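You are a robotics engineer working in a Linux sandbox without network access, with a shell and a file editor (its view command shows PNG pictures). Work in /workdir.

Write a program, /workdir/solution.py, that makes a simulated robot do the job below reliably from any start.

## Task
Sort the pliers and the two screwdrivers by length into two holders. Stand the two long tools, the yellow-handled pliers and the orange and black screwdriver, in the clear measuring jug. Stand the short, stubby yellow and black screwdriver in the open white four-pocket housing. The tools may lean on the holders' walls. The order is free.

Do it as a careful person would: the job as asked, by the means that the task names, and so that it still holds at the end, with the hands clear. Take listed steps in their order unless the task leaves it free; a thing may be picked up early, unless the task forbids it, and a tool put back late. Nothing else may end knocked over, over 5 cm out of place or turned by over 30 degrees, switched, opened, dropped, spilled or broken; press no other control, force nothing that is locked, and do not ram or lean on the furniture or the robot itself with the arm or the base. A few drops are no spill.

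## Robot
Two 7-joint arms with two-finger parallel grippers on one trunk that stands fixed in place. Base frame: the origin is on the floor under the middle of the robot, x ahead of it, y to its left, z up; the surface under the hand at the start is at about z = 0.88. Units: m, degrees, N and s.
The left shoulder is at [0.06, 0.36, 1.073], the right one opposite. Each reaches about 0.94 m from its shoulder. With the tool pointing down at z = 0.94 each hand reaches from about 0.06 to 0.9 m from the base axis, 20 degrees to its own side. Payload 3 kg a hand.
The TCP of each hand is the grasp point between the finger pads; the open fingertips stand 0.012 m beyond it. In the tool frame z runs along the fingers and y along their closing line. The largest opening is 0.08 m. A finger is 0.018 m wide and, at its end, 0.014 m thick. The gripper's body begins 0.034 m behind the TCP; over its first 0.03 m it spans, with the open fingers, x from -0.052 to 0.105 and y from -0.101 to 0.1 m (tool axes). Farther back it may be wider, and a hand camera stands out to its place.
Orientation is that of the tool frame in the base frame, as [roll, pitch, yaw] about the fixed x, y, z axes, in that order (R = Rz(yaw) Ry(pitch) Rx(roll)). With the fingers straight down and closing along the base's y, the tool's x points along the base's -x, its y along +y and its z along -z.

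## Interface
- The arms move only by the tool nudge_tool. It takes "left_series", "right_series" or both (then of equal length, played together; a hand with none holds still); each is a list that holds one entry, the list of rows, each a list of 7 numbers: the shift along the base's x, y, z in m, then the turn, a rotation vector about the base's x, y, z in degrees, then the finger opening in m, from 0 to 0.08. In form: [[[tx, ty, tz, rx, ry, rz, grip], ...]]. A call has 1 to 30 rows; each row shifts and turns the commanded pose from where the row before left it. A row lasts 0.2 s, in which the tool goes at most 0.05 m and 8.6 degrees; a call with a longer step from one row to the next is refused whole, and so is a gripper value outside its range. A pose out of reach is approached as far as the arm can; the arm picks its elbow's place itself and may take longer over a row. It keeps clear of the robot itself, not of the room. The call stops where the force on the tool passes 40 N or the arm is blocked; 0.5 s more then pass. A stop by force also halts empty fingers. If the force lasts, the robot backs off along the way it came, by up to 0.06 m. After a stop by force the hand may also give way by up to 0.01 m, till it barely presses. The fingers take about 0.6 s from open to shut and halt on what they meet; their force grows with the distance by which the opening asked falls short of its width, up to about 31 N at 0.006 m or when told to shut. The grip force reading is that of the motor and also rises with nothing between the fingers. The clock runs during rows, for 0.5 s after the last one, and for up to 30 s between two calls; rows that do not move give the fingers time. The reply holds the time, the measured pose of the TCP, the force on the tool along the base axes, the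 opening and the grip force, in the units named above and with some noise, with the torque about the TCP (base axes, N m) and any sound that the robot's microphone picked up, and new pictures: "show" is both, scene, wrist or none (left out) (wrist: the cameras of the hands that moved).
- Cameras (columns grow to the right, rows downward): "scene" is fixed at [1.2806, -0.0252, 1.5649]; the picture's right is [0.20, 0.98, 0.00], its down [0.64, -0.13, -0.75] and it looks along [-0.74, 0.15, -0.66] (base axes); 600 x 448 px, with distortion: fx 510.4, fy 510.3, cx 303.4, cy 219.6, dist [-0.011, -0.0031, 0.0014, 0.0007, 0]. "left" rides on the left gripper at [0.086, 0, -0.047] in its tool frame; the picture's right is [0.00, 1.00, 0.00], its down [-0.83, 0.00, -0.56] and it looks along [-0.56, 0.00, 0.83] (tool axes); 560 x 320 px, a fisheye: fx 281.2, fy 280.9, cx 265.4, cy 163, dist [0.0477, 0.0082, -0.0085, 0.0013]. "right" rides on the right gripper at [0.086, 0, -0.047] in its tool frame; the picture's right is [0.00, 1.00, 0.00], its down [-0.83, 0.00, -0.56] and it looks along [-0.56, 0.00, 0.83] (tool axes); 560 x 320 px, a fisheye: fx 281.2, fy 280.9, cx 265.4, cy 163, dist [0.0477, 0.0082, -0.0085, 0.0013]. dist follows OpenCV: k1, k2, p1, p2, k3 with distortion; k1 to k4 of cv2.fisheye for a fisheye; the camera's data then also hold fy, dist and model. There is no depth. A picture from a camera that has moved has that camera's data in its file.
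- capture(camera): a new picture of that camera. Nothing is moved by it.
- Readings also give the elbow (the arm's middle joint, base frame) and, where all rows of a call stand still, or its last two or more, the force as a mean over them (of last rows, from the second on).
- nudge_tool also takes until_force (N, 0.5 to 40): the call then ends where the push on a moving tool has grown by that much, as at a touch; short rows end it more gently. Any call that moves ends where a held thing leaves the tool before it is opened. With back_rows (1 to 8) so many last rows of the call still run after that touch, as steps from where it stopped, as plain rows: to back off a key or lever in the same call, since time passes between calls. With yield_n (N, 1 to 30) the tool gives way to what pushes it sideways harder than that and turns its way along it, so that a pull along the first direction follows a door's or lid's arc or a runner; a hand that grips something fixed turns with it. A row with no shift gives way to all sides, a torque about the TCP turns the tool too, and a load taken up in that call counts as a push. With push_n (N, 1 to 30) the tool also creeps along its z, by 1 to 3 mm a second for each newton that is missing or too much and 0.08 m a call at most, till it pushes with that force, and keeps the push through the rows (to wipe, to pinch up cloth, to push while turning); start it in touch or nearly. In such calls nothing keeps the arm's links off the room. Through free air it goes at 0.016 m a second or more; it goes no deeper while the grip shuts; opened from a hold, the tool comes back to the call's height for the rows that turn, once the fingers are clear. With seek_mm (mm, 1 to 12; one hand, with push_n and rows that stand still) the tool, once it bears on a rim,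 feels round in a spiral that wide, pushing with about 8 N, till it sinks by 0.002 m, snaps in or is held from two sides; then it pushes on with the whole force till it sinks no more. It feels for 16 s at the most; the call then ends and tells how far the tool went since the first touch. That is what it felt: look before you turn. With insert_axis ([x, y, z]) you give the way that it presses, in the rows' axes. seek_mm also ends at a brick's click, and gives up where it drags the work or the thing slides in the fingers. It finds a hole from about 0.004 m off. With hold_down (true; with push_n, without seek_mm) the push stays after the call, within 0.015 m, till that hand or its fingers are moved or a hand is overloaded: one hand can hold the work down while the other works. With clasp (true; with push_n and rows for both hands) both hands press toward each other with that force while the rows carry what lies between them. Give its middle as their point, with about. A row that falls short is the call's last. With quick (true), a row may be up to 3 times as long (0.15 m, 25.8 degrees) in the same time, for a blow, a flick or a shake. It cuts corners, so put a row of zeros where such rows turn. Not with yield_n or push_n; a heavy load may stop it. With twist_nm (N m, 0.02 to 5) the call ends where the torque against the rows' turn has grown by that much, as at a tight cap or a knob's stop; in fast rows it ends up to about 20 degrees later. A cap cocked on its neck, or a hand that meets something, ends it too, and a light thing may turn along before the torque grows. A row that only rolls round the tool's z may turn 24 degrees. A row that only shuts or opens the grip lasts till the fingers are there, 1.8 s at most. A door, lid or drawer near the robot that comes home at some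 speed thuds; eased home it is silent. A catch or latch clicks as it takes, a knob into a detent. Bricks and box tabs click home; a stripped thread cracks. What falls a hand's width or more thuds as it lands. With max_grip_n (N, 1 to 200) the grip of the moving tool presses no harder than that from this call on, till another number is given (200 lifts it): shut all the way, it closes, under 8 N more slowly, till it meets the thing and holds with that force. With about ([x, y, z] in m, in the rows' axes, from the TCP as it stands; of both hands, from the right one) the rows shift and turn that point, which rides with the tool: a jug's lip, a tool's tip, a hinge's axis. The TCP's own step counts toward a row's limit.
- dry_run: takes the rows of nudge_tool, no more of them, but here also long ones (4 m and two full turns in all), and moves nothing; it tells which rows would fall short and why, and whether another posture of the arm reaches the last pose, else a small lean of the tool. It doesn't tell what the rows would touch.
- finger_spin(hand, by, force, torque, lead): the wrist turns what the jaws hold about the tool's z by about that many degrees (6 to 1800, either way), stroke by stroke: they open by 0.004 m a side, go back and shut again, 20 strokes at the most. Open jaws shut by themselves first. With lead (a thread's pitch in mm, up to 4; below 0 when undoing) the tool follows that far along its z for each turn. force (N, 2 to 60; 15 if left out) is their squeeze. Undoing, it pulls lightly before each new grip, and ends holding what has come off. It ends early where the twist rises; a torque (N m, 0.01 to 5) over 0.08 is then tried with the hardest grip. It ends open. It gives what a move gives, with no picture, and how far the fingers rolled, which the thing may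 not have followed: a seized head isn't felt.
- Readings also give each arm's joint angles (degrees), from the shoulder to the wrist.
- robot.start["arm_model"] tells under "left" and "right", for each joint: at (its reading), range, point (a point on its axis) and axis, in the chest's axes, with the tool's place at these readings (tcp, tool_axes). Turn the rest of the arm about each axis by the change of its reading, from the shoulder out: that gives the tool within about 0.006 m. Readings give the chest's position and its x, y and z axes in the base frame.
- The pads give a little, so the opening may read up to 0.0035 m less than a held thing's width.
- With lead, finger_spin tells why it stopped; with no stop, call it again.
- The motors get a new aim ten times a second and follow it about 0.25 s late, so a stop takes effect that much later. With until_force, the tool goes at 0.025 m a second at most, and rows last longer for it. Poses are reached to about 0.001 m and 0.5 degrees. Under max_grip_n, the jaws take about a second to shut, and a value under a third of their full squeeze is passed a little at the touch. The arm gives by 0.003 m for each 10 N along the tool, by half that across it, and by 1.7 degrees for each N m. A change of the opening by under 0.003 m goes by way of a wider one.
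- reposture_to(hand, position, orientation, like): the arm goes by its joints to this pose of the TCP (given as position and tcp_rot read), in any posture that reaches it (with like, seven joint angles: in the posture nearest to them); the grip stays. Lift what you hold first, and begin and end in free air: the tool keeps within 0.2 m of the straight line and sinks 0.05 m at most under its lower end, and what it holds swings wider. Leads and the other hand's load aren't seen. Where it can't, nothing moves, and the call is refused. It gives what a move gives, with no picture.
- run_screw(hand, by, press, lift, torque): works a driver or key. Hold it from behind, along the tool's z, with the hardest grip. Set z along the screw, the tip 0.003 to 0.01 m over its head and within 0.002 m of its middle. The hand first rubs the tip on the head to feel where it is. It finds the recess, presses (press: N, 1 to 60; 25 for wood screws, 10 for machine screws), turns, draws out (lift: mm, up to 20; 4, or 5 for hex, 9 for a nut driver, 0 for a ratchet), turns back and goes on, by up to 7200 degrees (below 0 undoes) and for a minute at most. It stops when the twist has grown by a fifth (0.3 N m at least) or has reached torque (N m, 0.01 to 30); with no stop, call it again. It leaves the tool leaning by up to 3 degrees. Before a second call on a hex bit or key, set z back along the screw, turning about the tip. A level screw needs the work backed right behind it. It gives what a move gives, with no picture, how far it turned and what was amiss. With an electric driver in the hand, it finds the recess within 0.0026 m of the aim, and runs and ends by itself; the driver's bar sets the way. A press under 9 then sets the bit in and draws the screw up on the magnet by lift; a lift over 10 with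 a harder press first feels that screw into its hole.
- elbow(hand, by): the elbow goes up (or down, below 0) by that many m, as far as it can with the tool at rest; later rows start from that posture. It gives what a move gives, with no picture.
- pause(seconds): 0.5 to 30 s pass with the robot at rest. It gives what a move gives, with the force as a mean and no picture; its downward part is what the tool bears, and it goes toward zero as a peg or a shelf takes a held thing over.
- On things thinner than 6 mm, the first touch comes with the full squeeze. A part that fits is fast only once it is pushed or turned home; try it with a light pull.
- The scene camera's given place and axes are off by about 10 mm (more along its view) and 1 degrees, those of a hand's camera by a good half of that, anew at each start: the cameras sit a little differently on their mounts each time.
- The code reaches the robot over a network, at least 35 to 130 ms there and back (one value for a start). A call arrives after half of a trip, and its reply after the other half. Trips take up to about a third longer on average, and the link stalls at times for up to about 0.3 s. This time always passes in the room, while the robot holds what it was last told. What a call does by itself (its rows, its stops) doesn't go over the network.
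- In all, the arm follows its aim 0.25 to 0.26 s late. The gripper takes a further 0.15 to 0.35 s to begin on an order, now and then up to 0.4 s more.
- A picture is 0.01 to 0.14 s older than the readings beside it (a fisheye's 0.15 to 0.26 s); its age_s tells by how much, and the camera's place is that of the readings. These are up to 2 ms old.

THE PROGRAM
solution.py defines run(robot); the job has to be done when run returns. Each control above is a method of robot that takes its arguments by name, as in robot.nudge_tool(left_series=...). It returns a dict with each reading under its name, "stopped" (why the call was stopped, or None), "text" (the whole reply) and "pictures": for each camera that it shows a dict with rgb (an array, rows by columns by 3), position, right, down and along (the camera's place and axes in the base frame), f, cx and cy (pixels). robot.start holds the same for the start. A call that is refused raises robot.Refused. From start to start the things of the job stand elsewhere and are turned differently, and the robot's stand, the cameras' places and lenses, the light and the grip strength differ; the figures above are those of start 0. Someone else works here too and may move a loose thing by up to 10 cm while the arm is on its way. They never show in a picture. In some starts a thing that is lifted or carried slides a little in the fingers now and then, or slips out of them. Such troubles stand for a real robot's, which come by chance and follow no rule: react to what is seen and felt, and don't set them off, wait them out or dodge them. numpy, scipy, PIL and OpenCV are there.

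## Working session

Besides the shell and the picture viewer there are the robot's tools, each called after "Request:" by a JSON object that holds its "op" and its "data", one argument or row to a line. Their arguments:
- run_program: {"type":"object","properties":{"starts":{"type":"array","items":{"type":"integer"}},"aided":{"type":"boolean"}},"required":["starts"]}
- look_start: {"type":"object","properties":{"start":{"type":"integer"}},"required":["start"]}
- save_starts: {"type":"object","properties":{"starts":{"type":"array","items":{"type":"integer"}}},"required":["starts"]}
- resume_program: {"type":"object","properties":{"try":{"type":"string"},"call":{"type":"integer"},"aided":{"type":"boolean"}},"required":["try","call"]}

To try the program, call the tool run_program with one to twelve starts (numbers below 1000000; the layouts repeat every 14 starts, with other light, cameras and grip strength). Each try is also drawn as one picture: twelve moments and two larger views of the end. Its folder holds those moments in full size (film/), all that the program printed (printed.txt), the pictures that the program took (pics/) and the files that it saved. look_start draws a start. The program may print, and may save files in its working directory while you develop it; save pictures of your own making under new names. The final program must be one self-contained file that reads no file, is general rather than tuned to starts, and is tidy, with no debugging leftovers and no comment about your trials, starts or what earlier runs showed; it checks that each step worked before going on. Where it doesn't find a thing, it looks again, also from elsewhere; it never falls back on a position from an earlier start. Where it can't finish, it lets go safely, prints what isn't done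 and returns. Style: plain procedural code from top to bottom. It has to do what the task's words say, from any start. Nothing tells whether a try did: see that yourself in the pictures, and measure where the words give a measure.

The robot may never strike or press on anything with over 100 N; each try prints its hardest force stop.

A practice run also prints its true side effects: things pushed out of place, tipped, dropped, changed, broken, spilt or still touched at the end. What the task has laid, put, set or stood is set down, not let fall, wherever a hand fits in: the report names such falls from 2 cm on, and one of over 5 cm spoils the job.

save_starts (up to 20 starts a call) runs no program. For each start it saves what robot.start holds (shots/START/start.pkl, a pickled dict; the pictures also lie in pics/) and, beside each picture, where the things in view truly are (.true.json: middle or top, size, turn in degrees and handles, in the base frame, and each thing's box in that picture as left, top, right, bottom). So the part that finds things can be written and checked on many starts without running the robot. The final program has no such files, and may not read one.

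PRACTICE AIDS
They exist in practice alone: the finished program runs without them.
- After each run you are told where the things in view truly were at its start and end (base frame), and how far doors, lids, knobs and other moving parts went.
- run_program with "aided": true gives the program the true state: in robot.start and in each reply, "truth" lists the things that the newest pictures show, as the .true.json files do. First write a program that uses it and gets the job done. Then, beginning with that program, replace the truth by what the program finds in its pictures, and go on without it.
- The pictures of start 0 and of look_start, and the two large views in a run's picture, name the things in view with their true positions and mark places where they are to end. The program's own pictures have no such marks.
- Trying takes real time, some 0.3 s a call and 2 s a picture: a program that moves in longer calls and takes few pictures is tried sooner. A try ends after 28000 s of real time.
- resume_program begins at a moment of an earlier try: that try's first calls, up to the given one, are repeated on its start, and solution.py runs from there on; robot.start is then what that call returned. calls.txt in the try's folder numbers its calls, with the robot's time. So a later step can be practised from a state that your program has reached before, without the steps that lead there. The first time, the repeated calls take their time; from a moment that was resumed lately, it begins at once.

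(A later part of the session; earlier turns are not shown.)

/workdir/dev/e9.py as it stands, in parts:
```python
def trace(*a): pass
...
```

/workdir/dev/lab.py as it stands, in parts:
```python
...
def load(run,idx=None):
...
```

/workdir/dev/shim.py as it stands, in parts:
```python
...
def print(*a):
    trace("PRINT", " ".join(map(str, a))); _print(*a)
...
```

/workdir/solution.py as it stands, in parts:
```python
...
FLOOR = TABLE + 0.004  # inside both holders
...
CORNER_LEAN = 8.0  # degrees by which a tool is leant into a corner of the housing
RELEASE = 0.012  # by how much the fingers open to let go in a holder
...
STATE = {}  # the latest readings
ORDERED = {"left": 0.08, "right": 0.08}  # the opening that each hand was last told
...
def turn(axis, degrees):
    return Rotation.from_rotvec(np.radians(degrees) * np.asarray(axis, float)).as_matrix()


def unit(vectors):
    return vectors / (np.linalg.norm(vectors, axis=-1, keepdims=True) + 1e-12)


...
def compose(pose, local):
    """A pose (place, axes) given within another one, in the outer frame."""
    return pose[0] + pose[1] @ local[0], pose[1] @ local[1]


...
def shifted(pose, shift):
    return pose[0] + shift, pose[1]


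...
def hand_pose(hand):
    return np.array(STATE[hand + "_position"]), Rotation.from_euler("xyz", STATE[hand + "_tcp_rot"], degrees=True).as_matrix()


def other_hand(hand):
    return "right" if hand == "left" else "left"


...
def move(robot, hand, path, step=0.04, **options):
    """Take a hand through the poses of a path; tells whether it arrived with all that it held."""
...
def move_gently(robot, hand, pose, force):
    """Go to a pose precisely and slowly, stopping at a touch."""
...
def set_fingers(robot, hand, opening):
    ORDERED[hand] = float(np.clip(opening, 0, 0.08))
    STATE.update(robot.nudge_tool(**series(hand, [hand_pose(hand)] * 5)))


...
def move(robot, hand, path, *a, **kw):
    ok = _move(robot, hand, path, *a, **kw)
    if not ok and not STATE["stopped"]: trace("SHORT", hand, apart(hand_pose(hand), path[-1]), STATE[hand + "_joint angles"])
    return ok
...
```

View /workdir/dev/m0.png

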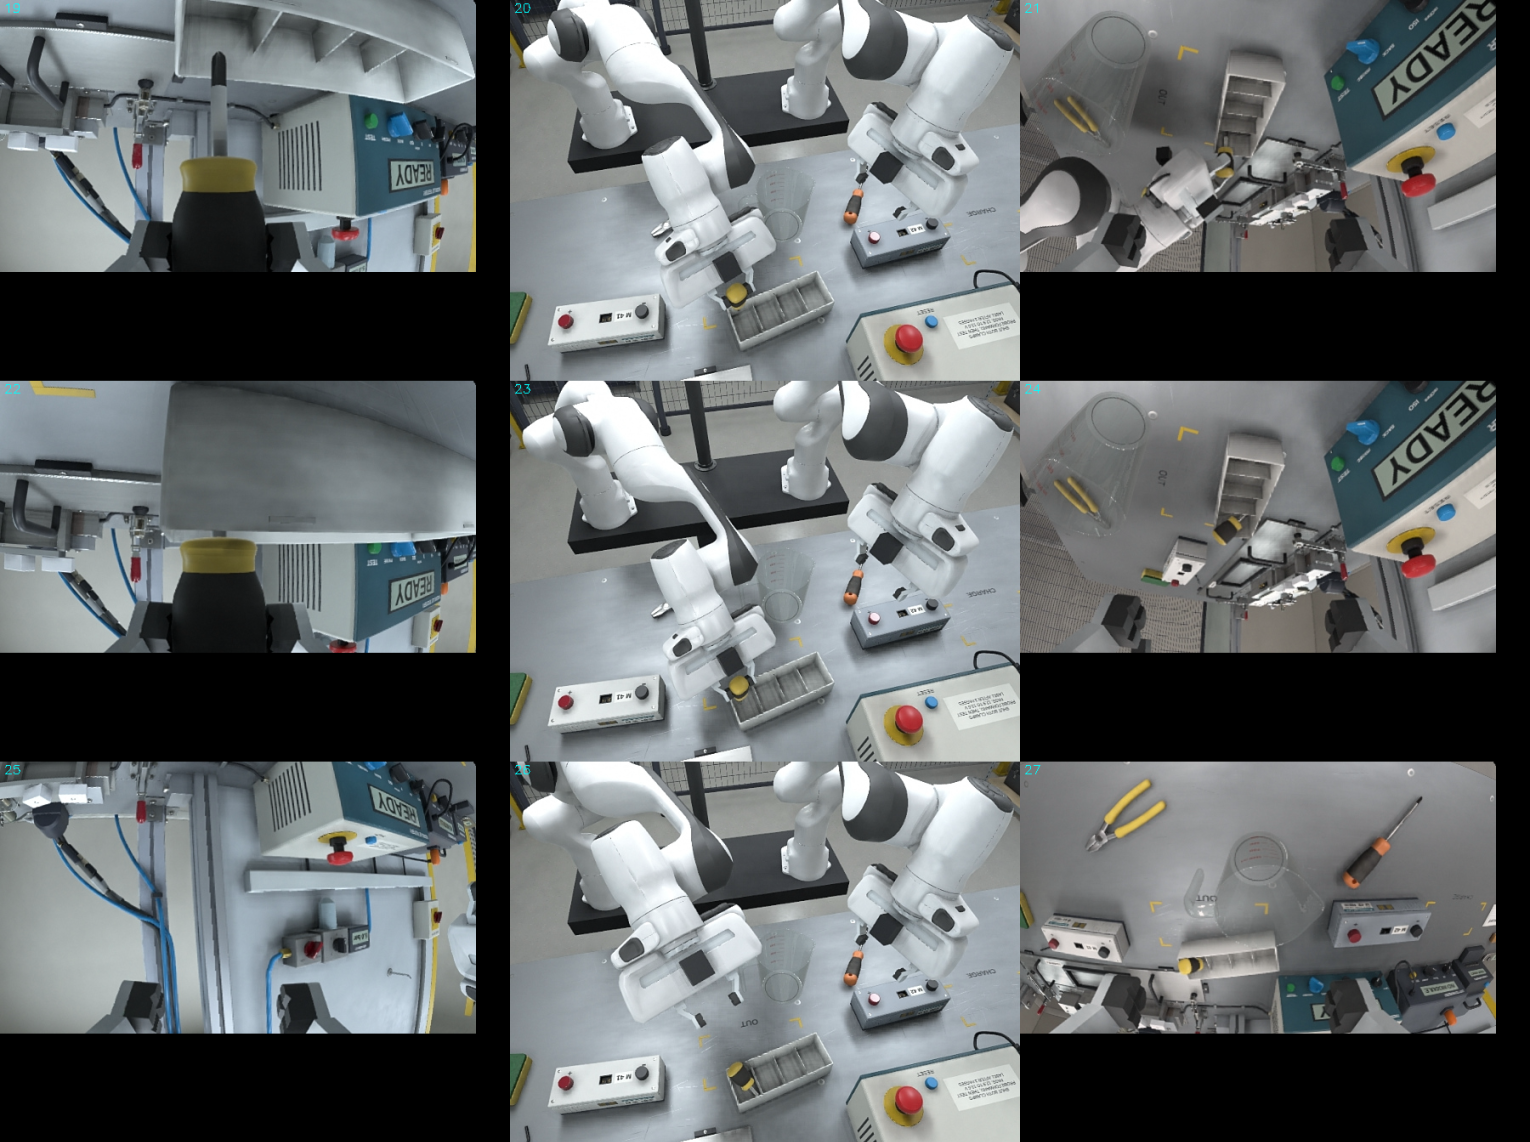

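```bash
cd /workdir && ls dev/e*.py && cat > dev/st.py <<'E'
import glob,re,sys,numpy as np
rows=[]
for d in sorted(glob.glob('runs/0[12]*_start*')):
    if int(d[5:8])<int(sys.argv[1]): continue
    try: L=open(d+'/trace.txt').read().split('\n')
    except: continue
    cur={}
    for l in L:
        if 'stubby' not in l: continue
        if ' way ' in l:
            m=re.search(r'\((left|right) \((.*?)\)',l); 
            if m: cur={'g':m.group(2).split()[-1],'h':m.group(1)[0]}
        elif ' shut ' in l: cur['F']=l.split()[-1]; cur['w']=l.split()[-2]
        elif ' stance ' in l:
            m=re.search(r'yaw (\S+) inc \S+\] \((\S+) (\S+) (\S+)\)',l); cur['rel']=round((float(m.group(1))-float(m.group(2))+180+180)%360-180); cur['yaw']=float(m.group(1))
        elif ' touch ' in l: cur['tz']=round(1000*float(re.search(r'\[(.*)\]',l).group(1).split()[2]),1)
        elif ' leant ' in l: cur['f']=re.search(r'\] (.*)',l).group(1)
        elif ' standing ' in l:
            m=re.search(r'yaw (\S+) inc (\S+?)\]',l); cur['inc']=float(m.group(2)); cur['dy']=round((float(m.group(1))-cur.get('yaw',0)+180)%360-180); cur['d']=d[5:]
            if 'f' in cur: rows.append(cur)
for r in sorted(rows,key=lambda r:r['inc']): print(r['d'].ljust(13),r['h'],'pitch',r['g'],'F',r['F'],'w',r['w'],'rel',r['rel'],'tz',r['tz'],r['f'],'inc',r['inc'],'dyaw',r['dy'])
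E
python3 dev/st.py 19
```

```text
dev/e1.py
dev/e10.py
dev/e2.py
dev/e3.py
dev/e4.py
dev/e5.py
dev/e6.py
dev/e7.py
dev/e8.py
dev/e9.py
dev/ed1.py
dev/ed2.py
dev/ed3.py
dev/ed4.py
dev/ex.py
028_start108  r pitch 36 F 26.1 w 0.0351 rel 34 tz 3.3 (0.04 0.31 1.89) inc 43.5 dyaw -7
028_start107  l pitch 36 F 27.9 w 0.0355 rel 120 tz 0.9 (0.38 0.49 1.27) inc 45.0 dyaw 31
028_start109  l pitch 36 F 21 w 0.0355 rel 116 tz 2.1 (0.03 -0.2 1.81) inc 45.7 dyaw 46
028_start111  l pitch 36 F 22 w 0.0354 rel -116 tz 5.4 (0.37 -0.01 1.65) inc 52.5 dyaw -62
028_start106  r pitch 26 F 38.6 w 0.0309 rel -148 tz 3.4 (-0.17 0.21 1.13) inc 52.6 dyaw -22
027_start60   l pitch 26 F 38.7 w 0.0352 rel -133 tz 1.0 (-0.74 -0.62 1.9) inc 54.2 dyaw -32
028_start101  l pitch 45 F 35.9 w 0.0352 rel 50 tz 3.0 (-0.03 0.16 1.69) inc 56.0 dyaw -5
027_start55   l pitch 45 F 31.8 w 0.0355 rel -37 tz 1.8 (-0.1 -0.58 1.9) inc 56.5 dyaw 14
028_start102  l pitch 26 F 25.8 w 0.0352 rel -133 tz 3.3 (0.59 -0.17 2) inc 57.3 dyaw -11
022_start49   l pitch 45 F 44.1 w 0.0352 rel 48 tz -0.8 (-0.41 -0.08 1.25) inc 64.2 dyaw -19
027_start58   l pitch 36 F 32.7 w 0.035 rel 73 tz 0.5 (0.78 0.78 1.77) inc 71.4 dyaw 16
022_start50   r pitch 26 F 21.8 w 0.0355 rel -150 tz 0.3 (0.13 0.1 1.13) inc 73.5 dyaw 4
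023_start54   r pitch 45 F 28.1 w 0.0352 rel -26 tz 2.8 (0.19 0.05 1.46) inc 74.5 dyaw 16
028_start104  l pitch 45 F 20.4 w 0.0353 rel 42 tz -0.6 (0.55 0.21 1.7) inc 74.8 dyaw 17
023_start51   l pitch 36 F 21.6 w 0.0353 rel 40 tz 0.6 (0.03 -0.09 2.06) inc 75.6 dyaw -5
028_start103  l pitch 45 F 30.1 w 0.0354 rel -71 tz -0.0 (0.16 0.37 1.54) inc 76.0 dyaw -5
023_start53   l pitch 45 F 29.2 w 0.0356 rel 6 tz 1.4 (0.15 0.34 1.75) inc 76.4 dyaw -10
027_start56   r pitch 45 F 37.9 w 0.0352 rel 28 tz 2.3 (0.66 -0.06 1.82) inc 77.6 dyaw -3
027_start59   l pitch 45 F 32.1 w 0.0351 rel 50 tz 2.4 (0.3 0.58 1.84) inc 77.7 dyaw -34
027_start57   l pitch 45 F 29.4 w 0.0355 rel 4 tz 3.1 (0.37 -0.14 1.44) inc 79.5 dyaw -58
027_start61   r pitch 45 F 19.9 w 0.0353 rel -19 tz 2.4 (-0.18 -0.29 1.91) inc 81.8 dyaw -96
027_start62   l pitch 45 F 36.5 w 0.0354 rel 42 tz 1.5 (0.89 0.42 1.19) inc 83.1 dyaw -90
028_start110  r pitch 45 F 24.4 w 0.0352 rel -26 tz 1.4 (-0.07 0.08 1.75) inc 84.5 dyaw 63
028_start105  r pitch 45 F 20 w 0.0322 rel 49 tz 1.2 (0.41 0.3 1.97) inc 86.7 dyaw 80
025_start66   r pitch 36 F 21.2 w 0.0356 rel 32 tz 2.2 (-0.3 0.19 1.84) inc 87.1 dyaw -20
028_start100  r pitch 45 F 40.1 w 0.0347 rel 28 tz 2.6 (-0.07 0.49 2.03) inc 87.3 dyaw 48
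```

```bash
cd /workdir && cat dev/ex.py; echo ------; cat dev/e5.py | cut -c1-200; echo -----; head -c 1500 dev/e10.py; for s in 107 108 109 111 106 101; do grep "touch stubby\|holder housing" runs/028_start$s/trace.txt | head -3 | cut -c1-110; done
```

```text
def trace(*a): pass
np.set_printoptions(precision=4, suppress=True, linewidth=200)
def T(robot, tag, cam, hand):
    r = robot.capture(camera=cam)
    t = {t["name"]: t for t in r["truth"]}
    s, h = t.get("stubby screwdriver"), t.get("housing")
    out = f"{tag:10}"
    if s:
        a = unit(np.subtract(s["handles"][0], s["centre"]))
        out += f" c{s['centre']} h{s['handles'][0]} tilt {s['tilt']} yaw {s['yaw']} foot {s['foot_top_z'][0]}"
    if h: out += f" H{h['top'][:2]} {h['yaw']}"
    print(out, "tcp", hand_pose(hand)[0], "F", STATE[hand + "_ft_force"], "w", STATE[hand + "_grip_width"])
------

def trace(*a): pass
def run(robot):
    STATE.update(robot.start); hand = "left"; ORDERED[hand] = 0
    name = "stubby screwdriver"
    WORLD["housing"] = np.array([0.731, -0.1127, 170.]); WORLD["clutter"] = np.array([[0, 0, 0, 0.]])
    held = np.array([-0.0118, 0, -0.0118]), np.array([[.7071, 0, .7071], [0, -1, 0], [.7071, 0, -.7071]])
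    def show(tag):
        for t in robot.capture(camera="scene")["truth"] + robot.capture(camera="left")["truth"]:
            if t["name"] == name:
                d = np.subtract(t["handles"][0], t["centre"]); c = (np.array(t["centre"]) - (0.731, -0.1127, 0)) @ turn(Z, 170)
                print(tag, c.round(4), "lean", round(np.degrees(np.arccos(unit(d)[2]))), t["yaw"], t["foot_top_z"], STATE[hand + "_ft_force"], STATE["stopped"] and STATE["stopped"][:16]); return
    for lean, press in ((6, 0.0), (12, 0.0)):
        toward = compass(170 - 45)
        def stance(lean, gap):
            tip = np.array([0.731, -0.1127, FLOOR]) + turn(Z, 170) @ (0.083 - gap, -0.020 + gap, 0) - toward * 0.046 * np.tan(np.radians(lean))
            frame = turn(np.cross(Z, toward), lean) @ turn(Z, 125) @ turn(Y, 90)
            return tip - 0.095 * frame[:, 0], frame
        s = stance(lean, 0.003)
        entry, pose = insertion(name, s, held)
        if lean == 6: move(robot, hand, find_route(robot, hand, entry, [pose], 1.04, (name, held)))
        move_gently(robot, hand, shifted(pose, 0.005 * Z), 3)
        move_gently(robot, hand, shifted(insertion(name, stance(lean, press), held)[1], 0.003 * Z), 2); show("corner")
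        move(robot, hand, [shifted(hand_pose(hand), -0.01 * Z)], 0.002, until_force=2); show("touch")
        down = hand_pose(hand)
        set_fingers(robot, hand, 0.046); STATE.update(robot.pause(seconds=2)); show("open")
        if lean == 12: break
        move(robot, hand, [shifted(down, -0.06 * s[1][:, 0])], 0.01); STATE.update(robot.pause(seconds=20)); show("gone")
        move_gently(robot, hand, down, 3); set_fingers(robot, hand, 0); show("again")
        move(robot, hand, [shifted(down, 0.006 * Z)], 0.01)
    move(robot, hand, [shifted(down, -0.06 * s[1][:, 0])], 0.01); STATE.update(robot.pause(seconds=20)); show("gone")
-----
def run(robot):
    STATE.update(robot.start)
    name = "stubby screwdriver"
    survey(robot)
    for k in range(3):
        plan = choose_plan(robot, name)
        trace("way", name, plan)
        if plan: break
        push_clear(robot, name)
        for hand in SIDES: park(robot, hand)
        survey(robot)
 176.5 c100 p33 holder housing 0.4109 [ 0.74   -0.0393 28.1999] 0.0001866
 181.0 c105 p36 holder housing 0.2758 [ 0.7396 -0.0389 28.1145] 0.0003941
 183.0 c106 p36 touch stubby screwdriver [-0.0005 -0.0001  0.0009]
 136.2 c78 p21 holder housing 0.4071 [  0.8498   0.0721 101.8636] 0.0003121
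 141.4 c84 p24 holder housing 0.3253 [  0.8492   0.0716 101.6518] 0.0004583
 143.1 c85 p24 touch stubby screwdriver [-0.0007  0.0005  0.0033]
 169.4 c97 p33 holder housing 0.2454 [ 0.7453 -0.023  23.8978] 0.0009645
 173.5 c102 p36 holder housing 0.2319 [ 0.7442 -0.0228 24.1879] 0.001751
 175.4 c103 p36 touch stubby screwdriver [0.0001 0.0003 0.0021]
 204.5 c119 p36 holder housing 0.3485 [ 0.7485 -0.0705 90.0602] 0.0004318
 209.8 c125 p39 holder housing 0.3285 [ 0.7485 -0.07   89.985 ] 0.000692
 211.5 c126 p39 touch stubby screwdriver [0.0004 0.0002 0.0054]
 169.7 c97 p33 holder housing 0.3768 [  0.8472  -0.1063 165.7884] 0.0008803
 174.2 c102 p36 holder housing 0.2632 [  0.8469  -0.1067 165.886 ] 0.0003759
 176.2 c103 p36 touch stubby screwdriver [ 0.0012 -0.0001  0.0034]
  93.4 c54 p18 holder housing 0.38 [  0.8284   0.0336 177.2943] 0.0008188
  98.6 c60 p21 holder housing 0.288 [  0.8283   0.0338 177.1039] 0.0009673
 100.5 c61 p21 touch stubby screwdriver [-0.0004  0.0005  0.003 ]
```

```bash
cd /workdir && cat > dev/mk.py <<'E'
"""Build an experiment: src + cases (state at the stubby's touch) + dev/<file>."""
import pickle,re,sys,glob,numpy as np
cases={}
for d in ['028_start%d'%s for s in (100,101,102,103,104,106,107,108,109,110,111)]+['027_start55','027_start60']:
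    l=[l for l in open(f'runs/{d}/trace.txt') if 'touch stubby' in l][-1]
    t,c,p=l.split()[:3]
    e=pickle.load(open(f'runs/{d}/log.pkl','rb'))[int(p[1:])-1]
    (hand,(name,held)),=e['held'].items()
    cases[d]=(int(c[1:]),hand,[float(v) for v in e['world']['housing']],held[0].tolist(),held[1].tolist(),e['state'][hand+'_position'])
    print(d,c,end='; ')
open('dev/cases.py','w').write('CASES='+repr(cases)+'\n')
E
python3 dev/mk.py; cat > dev/e11.py <<'E'

def trace(*a): pass
np.set_printoptions(precision=1, suppress=True, linewidth=200)
def run(robot):
    STATE.update(robot.start); name = "stubby screwdriver"
    _, hand, H, b, f, _ = min(CASES.values(), key=lambda c: np.linalg.norm(hand_pose(c[1])[0] - c[5]))
    ORDERED[hand] = 0; held = np.array(b), np.array(f); R = turn(Z, H[2]); H0 = np.array([H[0], H[1], 0])
    def show(tag):
        t = {t["name"]: t for t in robot.capture(camera=other_hand(hand))["truth"]}
        s, h = t.get(name), t.get("housing")
        print(tag, s and ((np.array(s["centre"]) - H0) @ R * 1000, s["foot_top_z"]), h and ((np.array(h["top"]) - H0) @ R * 1000)[:2], np.array(STATE[hand + "_ft_force"]))
    pose = hand_pose(hand); butt, frame = compose(pose, held); tip = butt + 0.095 * frame[:, 0]
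    corner = np.sign((tip - H0) @ R) * (1, 1, 0); toward = unit(corner) @ R.T
    rot = turn(np.cross(Z, toward), CORNER_LEAN)
    leaning = tip + rot @ (pose[0] - tip), rot @ pose[1]
    show("touch")
    up = shifted(leaning, 0.002 * Z)
    a = shifted(up, R @ (corner * (0.005, 0, 0))); b = shifted(up, R @ (corner * (0.006, 0.005, 0)))
    move(robot, hand, [shifted(pose, 0.002 * Z), up], 0.005); show("leant")
    move(robot, hand, [a], 0.002); show("a")
    move(robot, hand, [b], 0.002); show("b")
    move(robot, hand, [shifted(hand_pose(hand), -0.008 * Z)], 0.001, until_force=2); show("down")
    print((hand_pose(hand)[0] - pose[0])[2] * 1000)
    set_fingers(robot, hand, STATE[hand + "_grip_width"] + RELEASE); show("open")
    move(robot, hand, [shifted(hand_pose(hand), -0.06 * rot @ frame[:, 0])], 0.01); robot.pause(seconds=20); show("gone")
E
cat src/*.py dev/cases.py dev/e11.py | grep -v '^ *trace(' > solution.py
```

```text
028_start100 c83; 028_start101 c61; 028_start102 c61; 028_start103 c124; 028_start104 c61; 028_start106 c103; 028_start107 c106; 028_start108 c85; 028_start109 c103; 028_start110 c60; 028_start111 c126; 027_start55 c62; 027_start60 c60; 
```

Request:
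{"op": "resume_program", "data": {
  "try": "runs/028_start107",
  "call": 106,
  "aided": true
}}

```text
start 107: the program ran to its end; ended at 215 s after 14 calls; force stops 0; side effects: none; picture: runs/029_start107/film.png
truly, at the start (base frame, m): pliers middle [0.602, -0.236, 0.888], turned 7.0 degrees; jug top [0.839, 0.152, 0.884], turned 92.0 degrees; cross screwdriver middle [0.474, 0.242, 0.895], turned 77.0 degrees; stubby screwdriver middle [0.502, -0.07, 0.896], turned 47.0 degrees; housing top [0.739, -0.04, 0.884], turned -152.0 degrees; knurled terminal nut middle [0.754, 0.3, 0.946], turned -87.0 degrees; battery module middle [0.75, 0.37, 0.913], turned -87.0 degrees; measuring jug middle [0.839, 0.167, 0.952], turned 92.0 degrees; knurled terminal nut middle [0.746, 0.44, 0.946], turned -87.0 degrees; reset button middle [0.968, 0.287, 1.044], slid to -0.0 (shut 0.0, open 0.003); emergency stop button middle [0.99, 0.23, 1.07], slid to 0.0 (shut 0.0, open 0.008); probe switch middle [0.92, 0.265, 0.93], turned to 0.0 degrees (shut 0.0, open 90.0); test button middle [0.926, 0.207, 0.93], slid to -0.0 (shut 0.0, open 0.003); test range dial middle [0.92, 0.345, 0.93], turned to 0.0 degrees (shut 0.0, open 90.0); knurled terminal nut middle [0.815, -0.19, 0.946], turned -94.0 degrees; module housing middle [0.739, -0.04, 0.905], turned -152.0 degrees
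truly, at the end (base frame, m): pliers middle [0.602, -0.236, 0.888], turned 7.0 degrees; jug top [0.839, 0.152, 0.884], turned 92.0 degrees; cross screwdriver middle [0.474, 0.242, 0.895], turned 77.0 degrees; stubby screwdriver middle [0.668, -0.099, 0.932], turned 105.0 degrees; housing top [0.734, -0.046, 0.884], turned -152.0 degrees; module housing middle [0.734, -0.046, 0.905], turned -152.0 degrees; knurled terminal nut middle [0.815, -0.19, 0.946], turned -94.0 degrees; knurled terminal nut middle [0.805, -0.33, 0.946], turned -94.0 degrees; battery module middle [0.81, -0.26, 0.913], turned -94.0 degrees; measuring jug middle [0.839, 0.167, 0.952], turned 92.0 degrees; sponge middle [0.75, -0.475, 0.896]; hex key middle [0.88, -0.46, 0.882], turned 110.0 degrees; module carrier middle [1.0, -0.329, 0.903], turned 90.0 degrees; spacer block middle [1.096, -0.193, 0.956], turned 114.0 degrees; right clamp arm middle [1.061, -0.032, 0.905], turned to 0.0 degrees (shut 0.0, open 85.0); sprung test pins middle [1.072, -0.31, 0.92], slid to -0.0 (shut 0.0, open 0.008)
truly, parts that move: reset button slides from 0 (shut) to 3 (open) mm: -0 at the start, -0 to -0 on the way, -0 at the end; emergency stop button slides from 0 (shut) to 8 (open) mm: 0 at the start, 0 to 0 on the way, 0 at the end; probe switch turns from 0 (shut) to 90 (open) degrees: 0 at the start, 0 to 0 on the way, 0 at the end; test button slides from 0 (shut) to 3 (open) mm: -0 at the start, -0 to -0 on the way, -0 at the end; test range dial turns from 0 (shut) to 90 (open) degrees: 0 at the start, 0 to 0 on the way, 0 at the end; tester power switch turns from 0 (shut) to 90 (open) degrees: 90 at the start, 90 to 90 on the way, 90 at the end; charge start button slides from 0 (shut) to 3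 (open) mm: -0 at the start, -0 to -0 on the way, -0 at the end; test probe slides from 0 (shut) to 35 (open) mm: -0 at the start, -0 to -0 on the way, -0 at the end
touch (array([-81. ,  -9.9, 932. ]), [0.882, 0.982]) [-1.2 -0.4] [-0.3  0.1  0.1]
leant (array([-84.3, -16.1, 933. ]), [0.882, 0.984]) [-1.2 -0.4] [ 0.1  0.3 -0.9]
a (array([-91.9, -13.2, 935. ]), [0.884, 0.986]) [-7.  -0.6] [-0.5  0.2  0.2]
b (array([-92. , -19.9, 934. ]), [0.883, 0.985]) [-7.9 -2.4] [ 0.3  0.4 -1. ]
down (array([-92. , -19.9, 934. ]), [0.883, 0.985]) [-8.4 -3.3] [ 0.1  0.3 -0.9]
1.3999999999999568
open (array([-91.6, -19. , 932. ]), [0.881, 0.983]) [-8.4 -3.3] [-0.3  0.   0.6]
gone (array([-91.6, -19. , 932. ]), [0.881, 0.983]) [-8.4 -3.3] [ 0.5 -0.5  0.4]
```

```bash
cd /workdir && cat > dev/e11.py <<'E'

def trace(*a): pass
np.set_printoptions(precision=0, suppress=True, linewidth=200)
def run(robot):
    STATE.update(robot.start); name = "stubby screwdriver"
    _, hand, H, b, f, _ = min(CASES.values(), key=lambda c: np.linalg.norm(hand_pose(c[1])[0] - c[5]))
    ORDERED[hand] = 0; held = np.array(b), np.array(f); R = turn(Z, H[2]); H0 = np.array([H[0], H[1], 0])
    def show(tag):
        t = {t["name"]: t for t in robot.capture(camera=other_hand(hand))["truth"]}
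        s, h = t.get(name), t.get("housing")
        print(tag, s and ((np.array(s["centre"]) - H0) @ R * 1000), h and ((np.array(h["top"]) - H0) @ R * 1000)[:2], end=" | ")
        return s and s["centre"][2]
    for trial in range(3):
        pose = hand_pose(hand); butt, frame = compose(pose, held); tip = butt + 0.095 * frame[:, 0]
        corner = np.sign((tip - H0) @ R) * (1, 1, 0); toward = unit(corner) @ R.T
        rot = turn(np.cross(Z, toward), CORNER_LEAN)
        leaning = tip + rot @ (pose[0] - tip), rot @ pose[1]
        up = shifted(leaning, 0.002 * Z)
        a = shifted(up, R @ (corner * (0.003, 0, 0))); b = shifted(up, R @ (corner * (0.004, 0.005, 0)))
        move(robot, hand, [shifted(pose, 0.002 * Z), up, a, b, b, shifted(b, -0.0012 * Z)], 0.002); show("in")
        down = hand_pose(hand)
        set_fingers(robot, hand, STATE[hand + "_grip_width"] + RELEASE)
        move(robot, hand, [shifted(hand_pose(hand), -0.06 * rot @ frame[:, 0])], 0.01); robot.pause(seconds=10)
        z = show("gone"); print()
        if not z or z < 0.93 or trial == 2: break
        move_gently(robot, hand, down, 4); set_fingers(robot, hand, 0)
        move(robot, hand, [shifted(down, 0.003 * Z), shifted(pose, 0.003 * Z + b[0] - up[0] - R @ (corner * (0.001, 0.001, 0)))], 0.003)
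        move(robot, hand, [shifted(hand_pose(hand), -0.012 * Z)], 0.002, until_force=3)
E
cat src/*.py dev/cases.py dev/e11.py | grep -v '^ *trace(' > solution.py
```

```text
(no output)
```

Request:
{"op": "resume_program", "data": {
  "try": "runs/028_start108",
  "call": 85,
  "aided": true
}}

```text
start 108: the program ran to its end; ended at 226 s after 30 calls; force stops 0; side effects: none; picture: runs/030_start108/film.png
truly, at the start (base frame, m): pliers middle [0.561, -0.111, 0.888], turned -60.0 degrees; jug top [0.641, 0.124, 0.884], turned -84.0 degrees; cross screwdriver middle [0.589, 0.338, 0.895], turned 146.0 degrees; stubby screwdriver middle [0.492, 0.118, 0.896], turned -115.0 degrees; housing top [0.85, 0.072, 0.884], turned -79.0 degrees; measuring jug middle [0.642, 0.11, 0.952], turned -84.0 degrees; knurled terminal nut middle [0.754, 0.3, 0.946], turned -87.0 degrees; battery module middle [0.75, 0.37, 0.913], turned -87.0 degrees; knurled terminal nut middle [0.746, 0.44, 0.946], turned -87.0 degrees; knurled terminal nut middle [0.815, -0.19, 0.946], turned -94.0 degrees; probe switch middle [0.92, 0.265, 0.93], turned to 0.0 degrees (shut 0.0, open 90.0); test range dial middle [0.92, 0.345, 0.93], turned to 0.0 degrees (shut 0.0, open 90.0); reset button middle [0.968, 0.287, 1.044], slid to -0.0 (shut 0.0, open 0.003); test button middle [0.926, 0.207, 0.93], slid to -0.0 (shut 0.0, open 0.003); battery module middle [0.81, -0.26, 0.913], turned -94.0 degrees; knurled terminal nut middle [0.805, -0.33, 0.946], turned -94.0 degrees
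truly, at the end (base frame, m): pliers middle [0.561, -0.111, 0.888], turned -60.0 degrees; jug top [0.641, 0.124, 0.884], turned -84.0 degrees; cross screwdriver middle [0.589, 0.338, 0.895], turned 146.0 degrees; stubby screwdriver middle [0.855, -0.004, 0.916], turned -126.0 degrees; housing top [0.846, 0.061, 0.884], turned -81.0 degrees; module housing middle [0.846, 0.061, 0.905], turned -81.0 degrees; knurled terminal nut middle [0.815, -0.19, 0.946], turned -94.0 degrees; knurled terminal nut middle [0.754, 0.3, 0.946], turned -87.0 degrees; reset button middle [0.968, 0.287, 1.044], slid to -0.0 (shut 0.0, open 0.003); emergency stop button middle [0.99, 0.23, 1.07], slid to 0.0 (shut 0.0, open 0.008); battery module middle [0.81, -0.26, 0.913], turned -94.0 degrees; measuring jug middle [0.642, 0.11, 0.952], turned -84.0 degrees; probe switch middle [0.92, 0.265, 0.93], turned to 0.0 degrees (shut 0.0, open 90.0); battery module middle [0.75, 0.37, 0.913], turned -87.0 degrees; right clamp arm middle [1.061, -0.031, 0.905], turned to 0.0 degrees (shut 0.0, open 85.0); test button middle [0.926, 0.207, 0.93], slid to -0.0 (shut 0.0, open 0.003)
truly, parts that move: probe switch turns from 0 (shut) to 90 (open) degrees: 0 at the start, 0 to 0 on the way, 0 at the end; test range dial turns from 0 (shut) to 90 (open) degrees: 0 at the start, 0 to 0 on the way, 0 at the end; reset button slides from 0 (shut) to 3 (open) mm: -0 at the start, -0 to -0 on the way, -0 at the end; test button slides from 0 (shut) to 3 (open) mm: -0 at the start, -0 to -0 on the way, -0 at the end; emergency stop button slides from 0 (shut) to 8 (open) mm: 0 at the start, 0 to 0 on the way, 0 at the end; tester power switch turns from 0 (shut) to 90 (open) degrees: 90 at the start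, 90 to 90 on the way, 90 at the end; charge start button slides from 0 (shut) to 3 (open) mm: -0 at the start, -0 to -0 on the way, -0 at the end; sprung test pins slides from 0 (shut) to 8 (open) mm: -0 at the start, -0 to -0 on the way, -0 at the end
in [-88.  27. 932.] [-6.  2.] | gone [-88.  27. 931.] [-6.  2.] | 
in [-91.  31. 931.] [-9.  5.] | gone [-91.  32. 931.] [-9.  5.] | 
in [-93.  35. 933.] [-10.   7.] | gone [-76.  10. 916.] [-10.   6.] |
```

Request:
{"op": "resume_program", "data": {
  "try": "runs/028_start111",
  "call": 126,
  "aided": true
}}

```text
start 111: the program ran to its end; ended at 233 s after 7 calls; force stops 0; side effects: none; picture: runs/031_start111/film.png
truly, at the start (base frame, m): pliers middle [0.648, -0.144, 0.888], turned 79.0 degrees; jug top [0.889, 0.148, 0.884], turned -14.0 degrees; cross screwdriver middle [0.646, 0.358, 0.895], turned -101.0 degrees; stubby screwdriver middle [0.604, 0.182, 0.896], turned 48.0 degrees; housing top [0.75, -0.07, 0.884], turned 90.0 degrees; module housing middle [0.75, -0.07, 0.905], turned 90.0 degrees; knurled terminal nut middle [0.865, -0.19, 0.946], turned -94.0 degrees; knurled terminal nut middle [0.804, 0.3, 0.946], turned -87.0 degrees; battery module middle [0.86, -0.26, 0.913], turned -94.0 degrees; knurled terminal nut middle [0.855, -0.329, 0.946], turned -94.0 degrees; battery module middle [0.8, 0.37, 0.913], turned -87.0 degrees; knurled terminal nut middle [0.796, 0.44, 0.946], turned -87.0 degrees
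truly, at the end (base frame, m): pliers middle [0.648, -0.144, 0.888], turned 79.0 degrees; jug top [0.889, 0.148, 0.884], turned -14.0 degrees; cross screwdriver middle [0.646, 0.358, 0.895], turned -101.0 degrees; stubby screwdriver middle [0.751, -0.009, 0.912], turned 60.0 degrees; housing top [0.751, -0.069, 0.884], turned 90.0 degrees; module housing middle [0.751, -0.069, 0.905], turned 90.0 degrees; measuring jug middle [0.903, 0.145, 0.952], turned -14.0 degrees; knurled terminal nut middle [0.865, -0.19, 0.946], turned -94.0 degrees; knurled terminal nut middle [0.855, -0.329, 0.946], turned -94.0 degrees; test button middle [0.976, 0.207, 0.93], slid to -0.0 (shut 0.0, open 0.003); knurled terminal nut middle [0.804, 0.3, 0.946], turned -87.0 degrees; battery module middle [0.86, -0.26, 0.913], turned -94.0 degrees; probe switch middle [0.97, 0.265, 0.93], turned to 0.0 degrees (shut 0.0, open 90.0); emergency stop button middle [1.04, 0.23, 1.07], slid to 0.0 (shut 0.0, open 0.008); sponge middle [0.8, -0.475, 0.896]; reset button middle [1.018, 0.287, 1.044], slid to -0.0 (shut 0.0, open 0.003)
truly, parts that move: test button slides from 0 (shut) to 3 (open) mm: -0 at the start, -0 to -0 on the way, -0 at the end; emergency stop button slides from 0 (shut) to 8 (open) mm: 0 at the start, 0 to 0 on the way, 0 at the end; reset button slides from 0 (shut) to 3 (open) mm: -0 at the start, -0 to -0 on the way, -0 at the end; probe switch turns from 0 (shut) to 90 (open) degrees: 0 at the start, 0 to 0 on the way, 0 at the end; test range dial turns from 0 (shut) to 90 (open) degrees: 0 at the start, 0 to 0 on the way, 0 at the end; tester power switch turns from 0 (shut) to 90 (open) degrees: 90 at the start, 90 to 90 on the way, 90 at the end; right clamp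 arm turns from 0 (shut) to 85 (open) degrees: 0 at the start, 0 to 0 on the way, 0 at the end
in [ 87. -18. 935.] [ 1. -1.] | gone [ 61.  -2. 912.] [ 1. -2.] |
```

Request:
{"op": "resume_program", "data": {
  "try": "runs/028_start109",
  "call": 103,
  "aided": true
}}

```text
start 109: the program ran to its end; ended at 227 s after 18 calls; force stops 0; side effects: none; picture: runs/032_start109/film.png
truly, at the start (base frame, m): pliers middle [0.613, -0.321, 0.888], turned 7.0 degrees; jug top [0.77, 0.15, 0.884], turned 90.0 degrees; cross screwdriver middle [0.554, 0.278, 0.895], turned 106.0 degrees; stubby screwdriver middle [0.573, -0.026, 0.896], turned 62.0 degrees; housing top [0.745, -0.025, 0.884], turned -156.0 degrees; measuring jug middle [0.77, 0.165, 0.952], turned 90.0 degrees; knurled terminal nut middle [0.804, 0.3, 0.946], turned -87.0 degrees; battery module middle [0.8, 0.37, 0.913], turned -87.0 degrees; knurled terminal nut middle [0.855, -0.33, 0.946], turned -94.0 degrees; knurled terminal nut middle [0.796, 0.44, 0.946], turned -87.0 degrees; module housing middle [0.745, -0.025, 0.905], turned -156.0 degrees; knurled terminal nut middle [0.865, -0.19, 0.946], turned -94.0 degrees; battery module middle [0.86, -0.26, 0.913], turned -94.0 degrees; sponge middle [0.8, -0.475, 0.896]
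truly, at the end (base frame, m): pliers middle [0.613, -0.321, 0.888], turned 7.0 degrees; jug top [0.77, 0.15, 0.884], turned 90.0 degrees; cross screwdriver middle [0.554, 0.278, 0.895], turned 106.0 degrees; stubby screwdriver middle [0.658, -0.072, 0.919], turned -159.0 degrees; housing top [0.713, -0.04, 0.884], turned -159.0 degrees; module housing middle [0.713, -0.04, 0.905], turned -159.0 degrees; knurled terminal nut middle [0.865, -0.19, 0.946], turned -94.0 degrees; knurled terminal nut middle [0.855, -0.33, 0.946], turned -94.0 degrees; battery module middle [0.86, -0.26, 0.913], turned -94.0 degrees; measuring jug middle [0.77, 0.165, 0.952], turned 90.0 degrees; sponge middle [0.8, -0.475, 0.896]; hex key middle [0.93, -0.46, 0.882], turned 110.0 degrees; module carrier middle [1.05, -0.329, 0.903], turned 90.0 degrees; knurled terminal nut middle [0.804, 0.3, 0.946], turned -87.0 degrees; test button middle [0.976, 0.207, 0.93], slid to -0.0 (shut 0.0, open 0.003)
truly, parts that move: test button slides from 0 (shut) to 3 (open) mm: -0 at the start, -0 to -0 on the way, -0 at the end; emergency stop button slides from 0 (shut) to 8 (open) mm: 0 at the start, 0 to 0 on the way, 0 at the end; reset button slides from 0 (shut) to 3 (open) mm: -0 at the start, -0 to -0 on the way, -0 at the end; probe switch turns from 0 (shut) to 90 (open) degrees: 0 at the start, 0 to 0 on the way, 0 at the end; test range dial turns from 0 (shut) to 90 (open) degrees: 0 at the start, 0 to 0 on the way, 0 at the end; tester power switch turns from 0 (shut) to 90 (open) degrees: 90 at the start, 90 to 90 on the way, 90 at the end; right clamp arm turns from 0 (shut) to 85 (open) degrees: 0 at the start, 0 to 0 on the way, 0 at the end
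in [-88. -18. 935.] [-1. -2.] | gone [-87. -18. 931.] [-2. -1.] | 
in [-100.   -8.  919.] [-36.  -1.] | gone [-100.   -8.  919.] [-36.  -1.] |
```

```bash
cd /workdir && cat > dev/e12.py <<'E'

def trace(*a): pass
np.set_printoptions(precision=1, suppress=True, linewidth=200)
def run(robot):
    STATE.update(robot.start); name = "stubby screwdriver"
    _, hand, H, b, f, _ = min(CASES.values(), key=lambda c: np.linalg.norm(hand_pose(c[1])[0] - c[5]))
    ORDERED[hand] = 0; held = np.array(b), np.array(f); R = turn(Z, H[2]); H0 = np.array([H[0], H[1], 0])
    def show(tag, cam=None):
        r = robot.capture(camera=other_hand(hand))
        t = {t["name"]: t for t in r["truth"]}
        s, h = t.get(name), t.get("housing")
        butt, frame = compose(hand_pose(hand), held); tip = butt + 0.095 * frame[:, 0]
        print(tag, "tip", (tip - H0 - FLOOR * Z) @ R * 1000, s and s["foot_top_z"], h and ((np.array(h["top"]) - H0) @ R * 1000)[:2])
        if cam: cv2.imwrite(f"z_{cam}.png", robot.capture(camera=hand)["pictures"][hand]["rgb"][:, :, ::-1])
    pose = hand_pose(hand); butt, frame = compose(pose, held); tip = butt + 0.095 * frame[:, 0]
    local = (tip - H0) @ R; sx = np.sign(local[0])
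    def at(x, y, h): return shifted(pose, R @ (sx * x - local[0], y - local[1], FLOOR + h - tip[2]))
    show("touch", "a")
    move(robot, hand, [at(abs(local[0]), local[1], 0.006), at(0.072, 0, 0.006)], 0.004)
    out = []
    for h in (4, 3, 2, 1, 0, -1):
        move_gently(robot, hand, at(0.072, 0, h / 1000), 20)
        r = robot.pause(seconds=1.5); STATE.update(r)
        out.append((round(1000 * (hand_pose(hand)[0][2] - at(0, 0, 0)[0][2]), 1), r.get(hand + "_mean force", r[hand + "_ft_force"])[2]))
    print(out)
    for h in (12, 9, 7, 5.5, 4, 2.5):
        move(robot, hand, [at(0.074, 0, h / 1000), at(0.096, 0, h / 1000)], 0.003); show(h, str(h))
        move(robot, hand, [at(0.078, 0, h / 1000)], 0.006)
E
cat src/*.py dev/cases.py dev/e12.py | grep -v '^ *trace(' > solution.py; ls runs/032_start109/film
```

```text
00_0s.png
01_18s.png
02_29s.png
03_47s.png
04_69s.png
05_81s.png
06_99s.png
07_112s.png
08_142s.png
09_169s.png
10_196s.png
11_227s.png
```

Request:
{"op": "resume_program", "data": {
  "try": "runs/028_start107",
  "call": 106,
  "aided": true
}}

```text
start 107: the program ran to its end; ended at 235 s after 42 calls; force stops 0; side effects: stubby screwdriver is still touched; picture: runs/033_start107/film.png
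truly, at the start (base frame, m): pliers middle [0.602, -0.236, 0.888], turned 7.0 degrees; jug top [0.839, 0.152, 0.884], turned 92.0 degrees; cross screwdriver middle [0.474, 0.242, 0.895], turned 77.0 degrees; stubby screwdriver middle [0.502, -0.07, 0.896], turned 47.0 degrees; housing top [0.739, -0.04, 0.884], turned -152.0 degrees; knurled terminal nut middle [0.754, 0.3, 0.946], turned -87.0 degrees; battery module middle [0.75, 0.37, 0.913], turned -87.0 degrees; measuring jug middle [0.839, 0.167, 0.952], turned 92.0 degrees; knurled terminal nut middle [0.746, 0.44, 0.946], turned -87.0 degrees; reset button middle [0.968, 0.287, 1.044], slid to -0.0 (shut 0.0, open 0.003); emergency stop button middle [0.99, 0.23, 1.07], slid to 0.0 (shut 0.0, open 0.008); probe switch middle [0.92, 0.265, 0.93], turned to 0.0 degrees (shut 0.0, open 90.0); test button middle [0.926, 0.207, 0.93], slid to -0.0 (shut 0.0, open 0.003); test range dial middle [0.92, 0.345, 0.93], turned to 0.0 degrees (shut 0.0, open 90.0); knurled terminal nut middle [0.815, -0.19, 0.946], turned -94.0 degrees; module housing middle [0.739, -0.04, 0.905], turned -152.0 degrees
truly, at the end (base frame, m): pliers middle [0.602, -0.236, 0.888], turned 7.0 degrees; jug top [0.839, 0.152, 0.884], turned 92.0 degrees; cross screwdriver middle [0.474, 0.242, 0.895], turned 77.0 degrees; stubby screwdriver middle [0.668, -0.074, 0.933], turned 149.0 degrees; housing top [0.737, -0.041, 0.884], turned -152.0 degrees; module housing middle [0.737, -0.041, 0.905], turned -152.0 degrees; knurled terminal nut middle [0.815, -0.19, 0.946], turned -94.0 degrees; knurled terminal nut middle [0.805, -0.33, 0.946], turned -94.0 degrees; battery module middle [0.81, -0.26, 0.913], turned -94.0 degrees;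 measuring jug middle [0.839, 0.167, 0.952], turned 92.0 degrees; sponge middle [0.75, -0.475, 0.896]; test button middle [0.926, 0.207, 0.93], slid to -0.0 (shut 0.0, open 0.003); knurled terminal nut middle [0.754, 0.3, 0.946], turned -87.0 degrees; module carrier middle [1.0, -0.329, 0.903], turned 90.0 degrees; right clamp arm middle [1.061, -0.032, 0.905], turned to 0.0 degrees (shut 0.0, open 85.0); spacer block middle [1.096, -0.193, 0.956], turned 114.0 degrees
truly, parts that move: reset button slides from 0 (shut) to 3 (open) mm: -0 at the start, -0 to -0 on the way, -0 at the end; emergency stop button slides from 0 (shut) to 8 (open) mm: 0 at the start, 0 to 0 on the way, 0 at the end; probe switch turns from 0 (shut) to 90 (open) degrees: 0 at the start, 0 to 0 on the way, 0 at the end; test button slides from 0 (shut) to 3 (open) mm: -0 at the start, -0 to -0 on the way, -0 at the end; test range dial turns from 0 (shut) to 90 (open) degrees: 0 at the start, 0 to 0 on the way, 0 at the end; right clamp arm turns from 0 (shut) to 85 (open) degrees: 0 at the start, 0 to 0 on the way, 0 at the end; sprung test pins slides from 0 (shut) to 8 (open) mm: -0 at the start, -0 to -0 on the way, -0 at the end
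touch tip [-79.7 -14.1   0.8] [0.882, 0.982] [-1.2 -0.4]
[(np.float64(3.8), -0.96), (np.float64(2.4), -0.82), (np.float64(2.4), -0.86), (np.float64(0.9), -0.89), (np.float64(0.8), 2.76), (np.float64(0.9), 10.17)]
12 tip [-95.1   0.3   6.9] [0.889, 0.988] [-2.   0.1]
9 tip [-95.4   0.5   9.2] [0.891, 0.99] [-2.5 -0.8]
7 tip [-95.7  -0.5   6.2] [0.888, 0.988] [-3.4 -0.3]
5.5 tip [-95.9   1.3   4.8] [0.886, 0.986] [-3.4 -0.3]
4 tip [-95.8   1.    4.2] [0.886, 0.985] [-3.4 -0.3]
2.5 tip [-96.5  -0.3   3.9] [0.885, 0.985] [-3.4 -0.3]
```

```bash
cd /workdir && for d in runs/0{08,09,10,11,12,13,14,15,16,17,18,19,20,21}_start*; do [ -f $d/trace.txt ] && grep "stance stubby\|standing stubby" $d/trace.txt | sed -n 's/.* \(stance\|standing\) .* inc \([0-9.]*\)\].*/\2/p' | tr '\n' ' ' | sed "s|^|${d:5} |;s|$|; |"; done; echo; ls runs/033_start107; grep -h "lean" dev/e[1-4].py dev/e[6-9].py | cut -c1-150 | head -20; python3 - <<'E'
import cv2,numpy as np
ims=[cv2.imread(f'/workdir/runs/033_start107/z_{k}.png')[60:260,170:370] for k in ('a','9','4','2.5')]
cv2.imwrite('/workdir/dev/m0.png',cv2.resize(np.hstack(ims),None,fx=2,fy=2,interpolation=cv2.INTER_CUBIC))
E
```

```text
008_start20 81.0 81.0 57.0 ; 012_start42 77.0 86.9 ; 012_start43 77.0 61.7 ; 012_start44 77.0 77.0 85.5 ; 012_start45 77.0 63.5 ; 015_start42 77.0 76.9 ; 015_start45 77.0 44.3 ; 015_start46 77.0 77.0 46.9 ; 015_start47 77.0 39.2 ; 
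calls.txt
film
film.png
pics
printed.txt
solution.py
z_12.png
z_2.5.png
z_4.png
z_5.5.png
z_7.png
z_9.png
z_a.png
```

View /workdir/dev/m0.png

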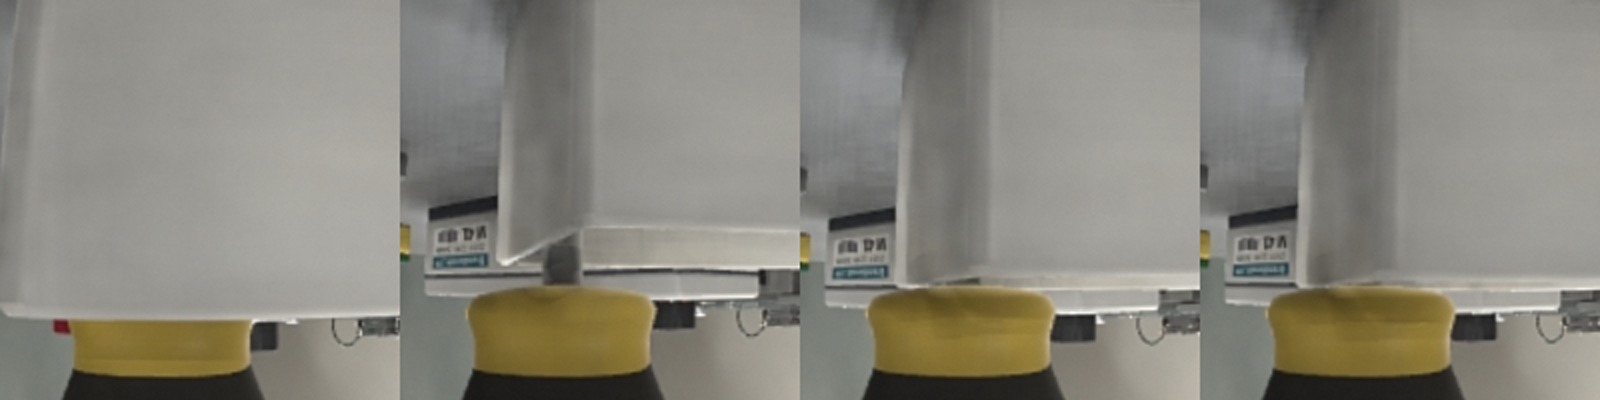

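```bash
cd /workdir && cat > dev/e11.py <<'E'

def trace(*a): pass
np.set_printoptions(precision=0, suppress=True, linewidth=200)
def run(robot):
    STATE.update(robot.start); name = "stubby screwdriver"; L = 16
    _, hand, H, b, f, _ = min(CASES.values(), key=lambda c: np.linalg.norm(hand_pose(c[1])[0] - c[5]))
    ORDERED[hand] = 0; held = np.array(b), np.array(f); R = turn(Z, H[2]); H0 = np.array([H[0], H[1], 0])
    def show(tag):
        t = {t["name"]: t for t in robot.capture(camera=other_hand(hand))["truth"]}
        s, h = t.get(name), t.get("housing")
        print(tag, s and ((np.array(s["centre"]) - H0) @ R * 1000), s and s["foot_top_z"], h and ((np.array(h["top"]) - H0) @ R * 1000)[:2], end=" | ")
        return s and s["centre"][2]
    pose = hand_pose(hand); butt, frame = compose(pose, held); tip = butt + 0.095 * frame[:, 0]
    corner = np.sign((tip - H0) @ R) * (1, 1, 0); toward = unit(corner) @ R.T
    back = -toward * 0.046 * (np.tan(np.radians(L)) - np.tan(np.radians(8)))
    show("start")
    move(robot, hand, [shifted(pose, 0.003 * Z), shifted(pose, 0.003 * Z + back - 0.003 * toward)], 0.003)
    for trial in range(3):
        move(robot, hand, [shifted(hand_pose(hand), -0.012 * Z)], 0.002, until_force=3)
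        pose = hand_pose(hand); butt, frame = compose(pose, held); tip = butt + 0.095 * frame[:, 0]
        rot = turn(np.cross(Z, toward), L)
        leaning = tip + rot @ (pose[0] - tip), rot @ pose[1]
        up = shifted(leaning, 0.0015 * Z)
        a = shifted(up, R @ (corner * (0.005, 0, 0))); b = shifted(up, R @ (corner * (0.006, 0.006, 0)))
        move(robot, hand, [shifted(pose, 0.0015 * Z), up, a, b, b, shifted(b, -0.0015 * Z)], 0.003); show(f"{1000 * (tip[2] - FLOOR):.1f} in")
        down = hand_pose(hand)
        set_fingers(robot, hand, STATE[hand + "_grip_width"] + RELEASE)
        robot.pause(seconds=10)
        z = show("open"); print()
        if not z or z < 0.928 or trial == 2: break
        set_fingers(robot, hand, 0)
        move(robot, hand, [shifted(down, 0.003 * Z), shifted(pose, 0.003 * Z + (b[0] - up[0]) * 0.5)], 0.003)
    move(robot, hand, [shifted(hand_pose(hand), -0.06 * rot @ frame[:, 0])], 0.01); robot.pause(seconds=20); show("gone")
E
cat src/*.py dev/cases.py dev/e11.py | grep -v '^ *trace(' > solution.py
```

```text
(no output)
```

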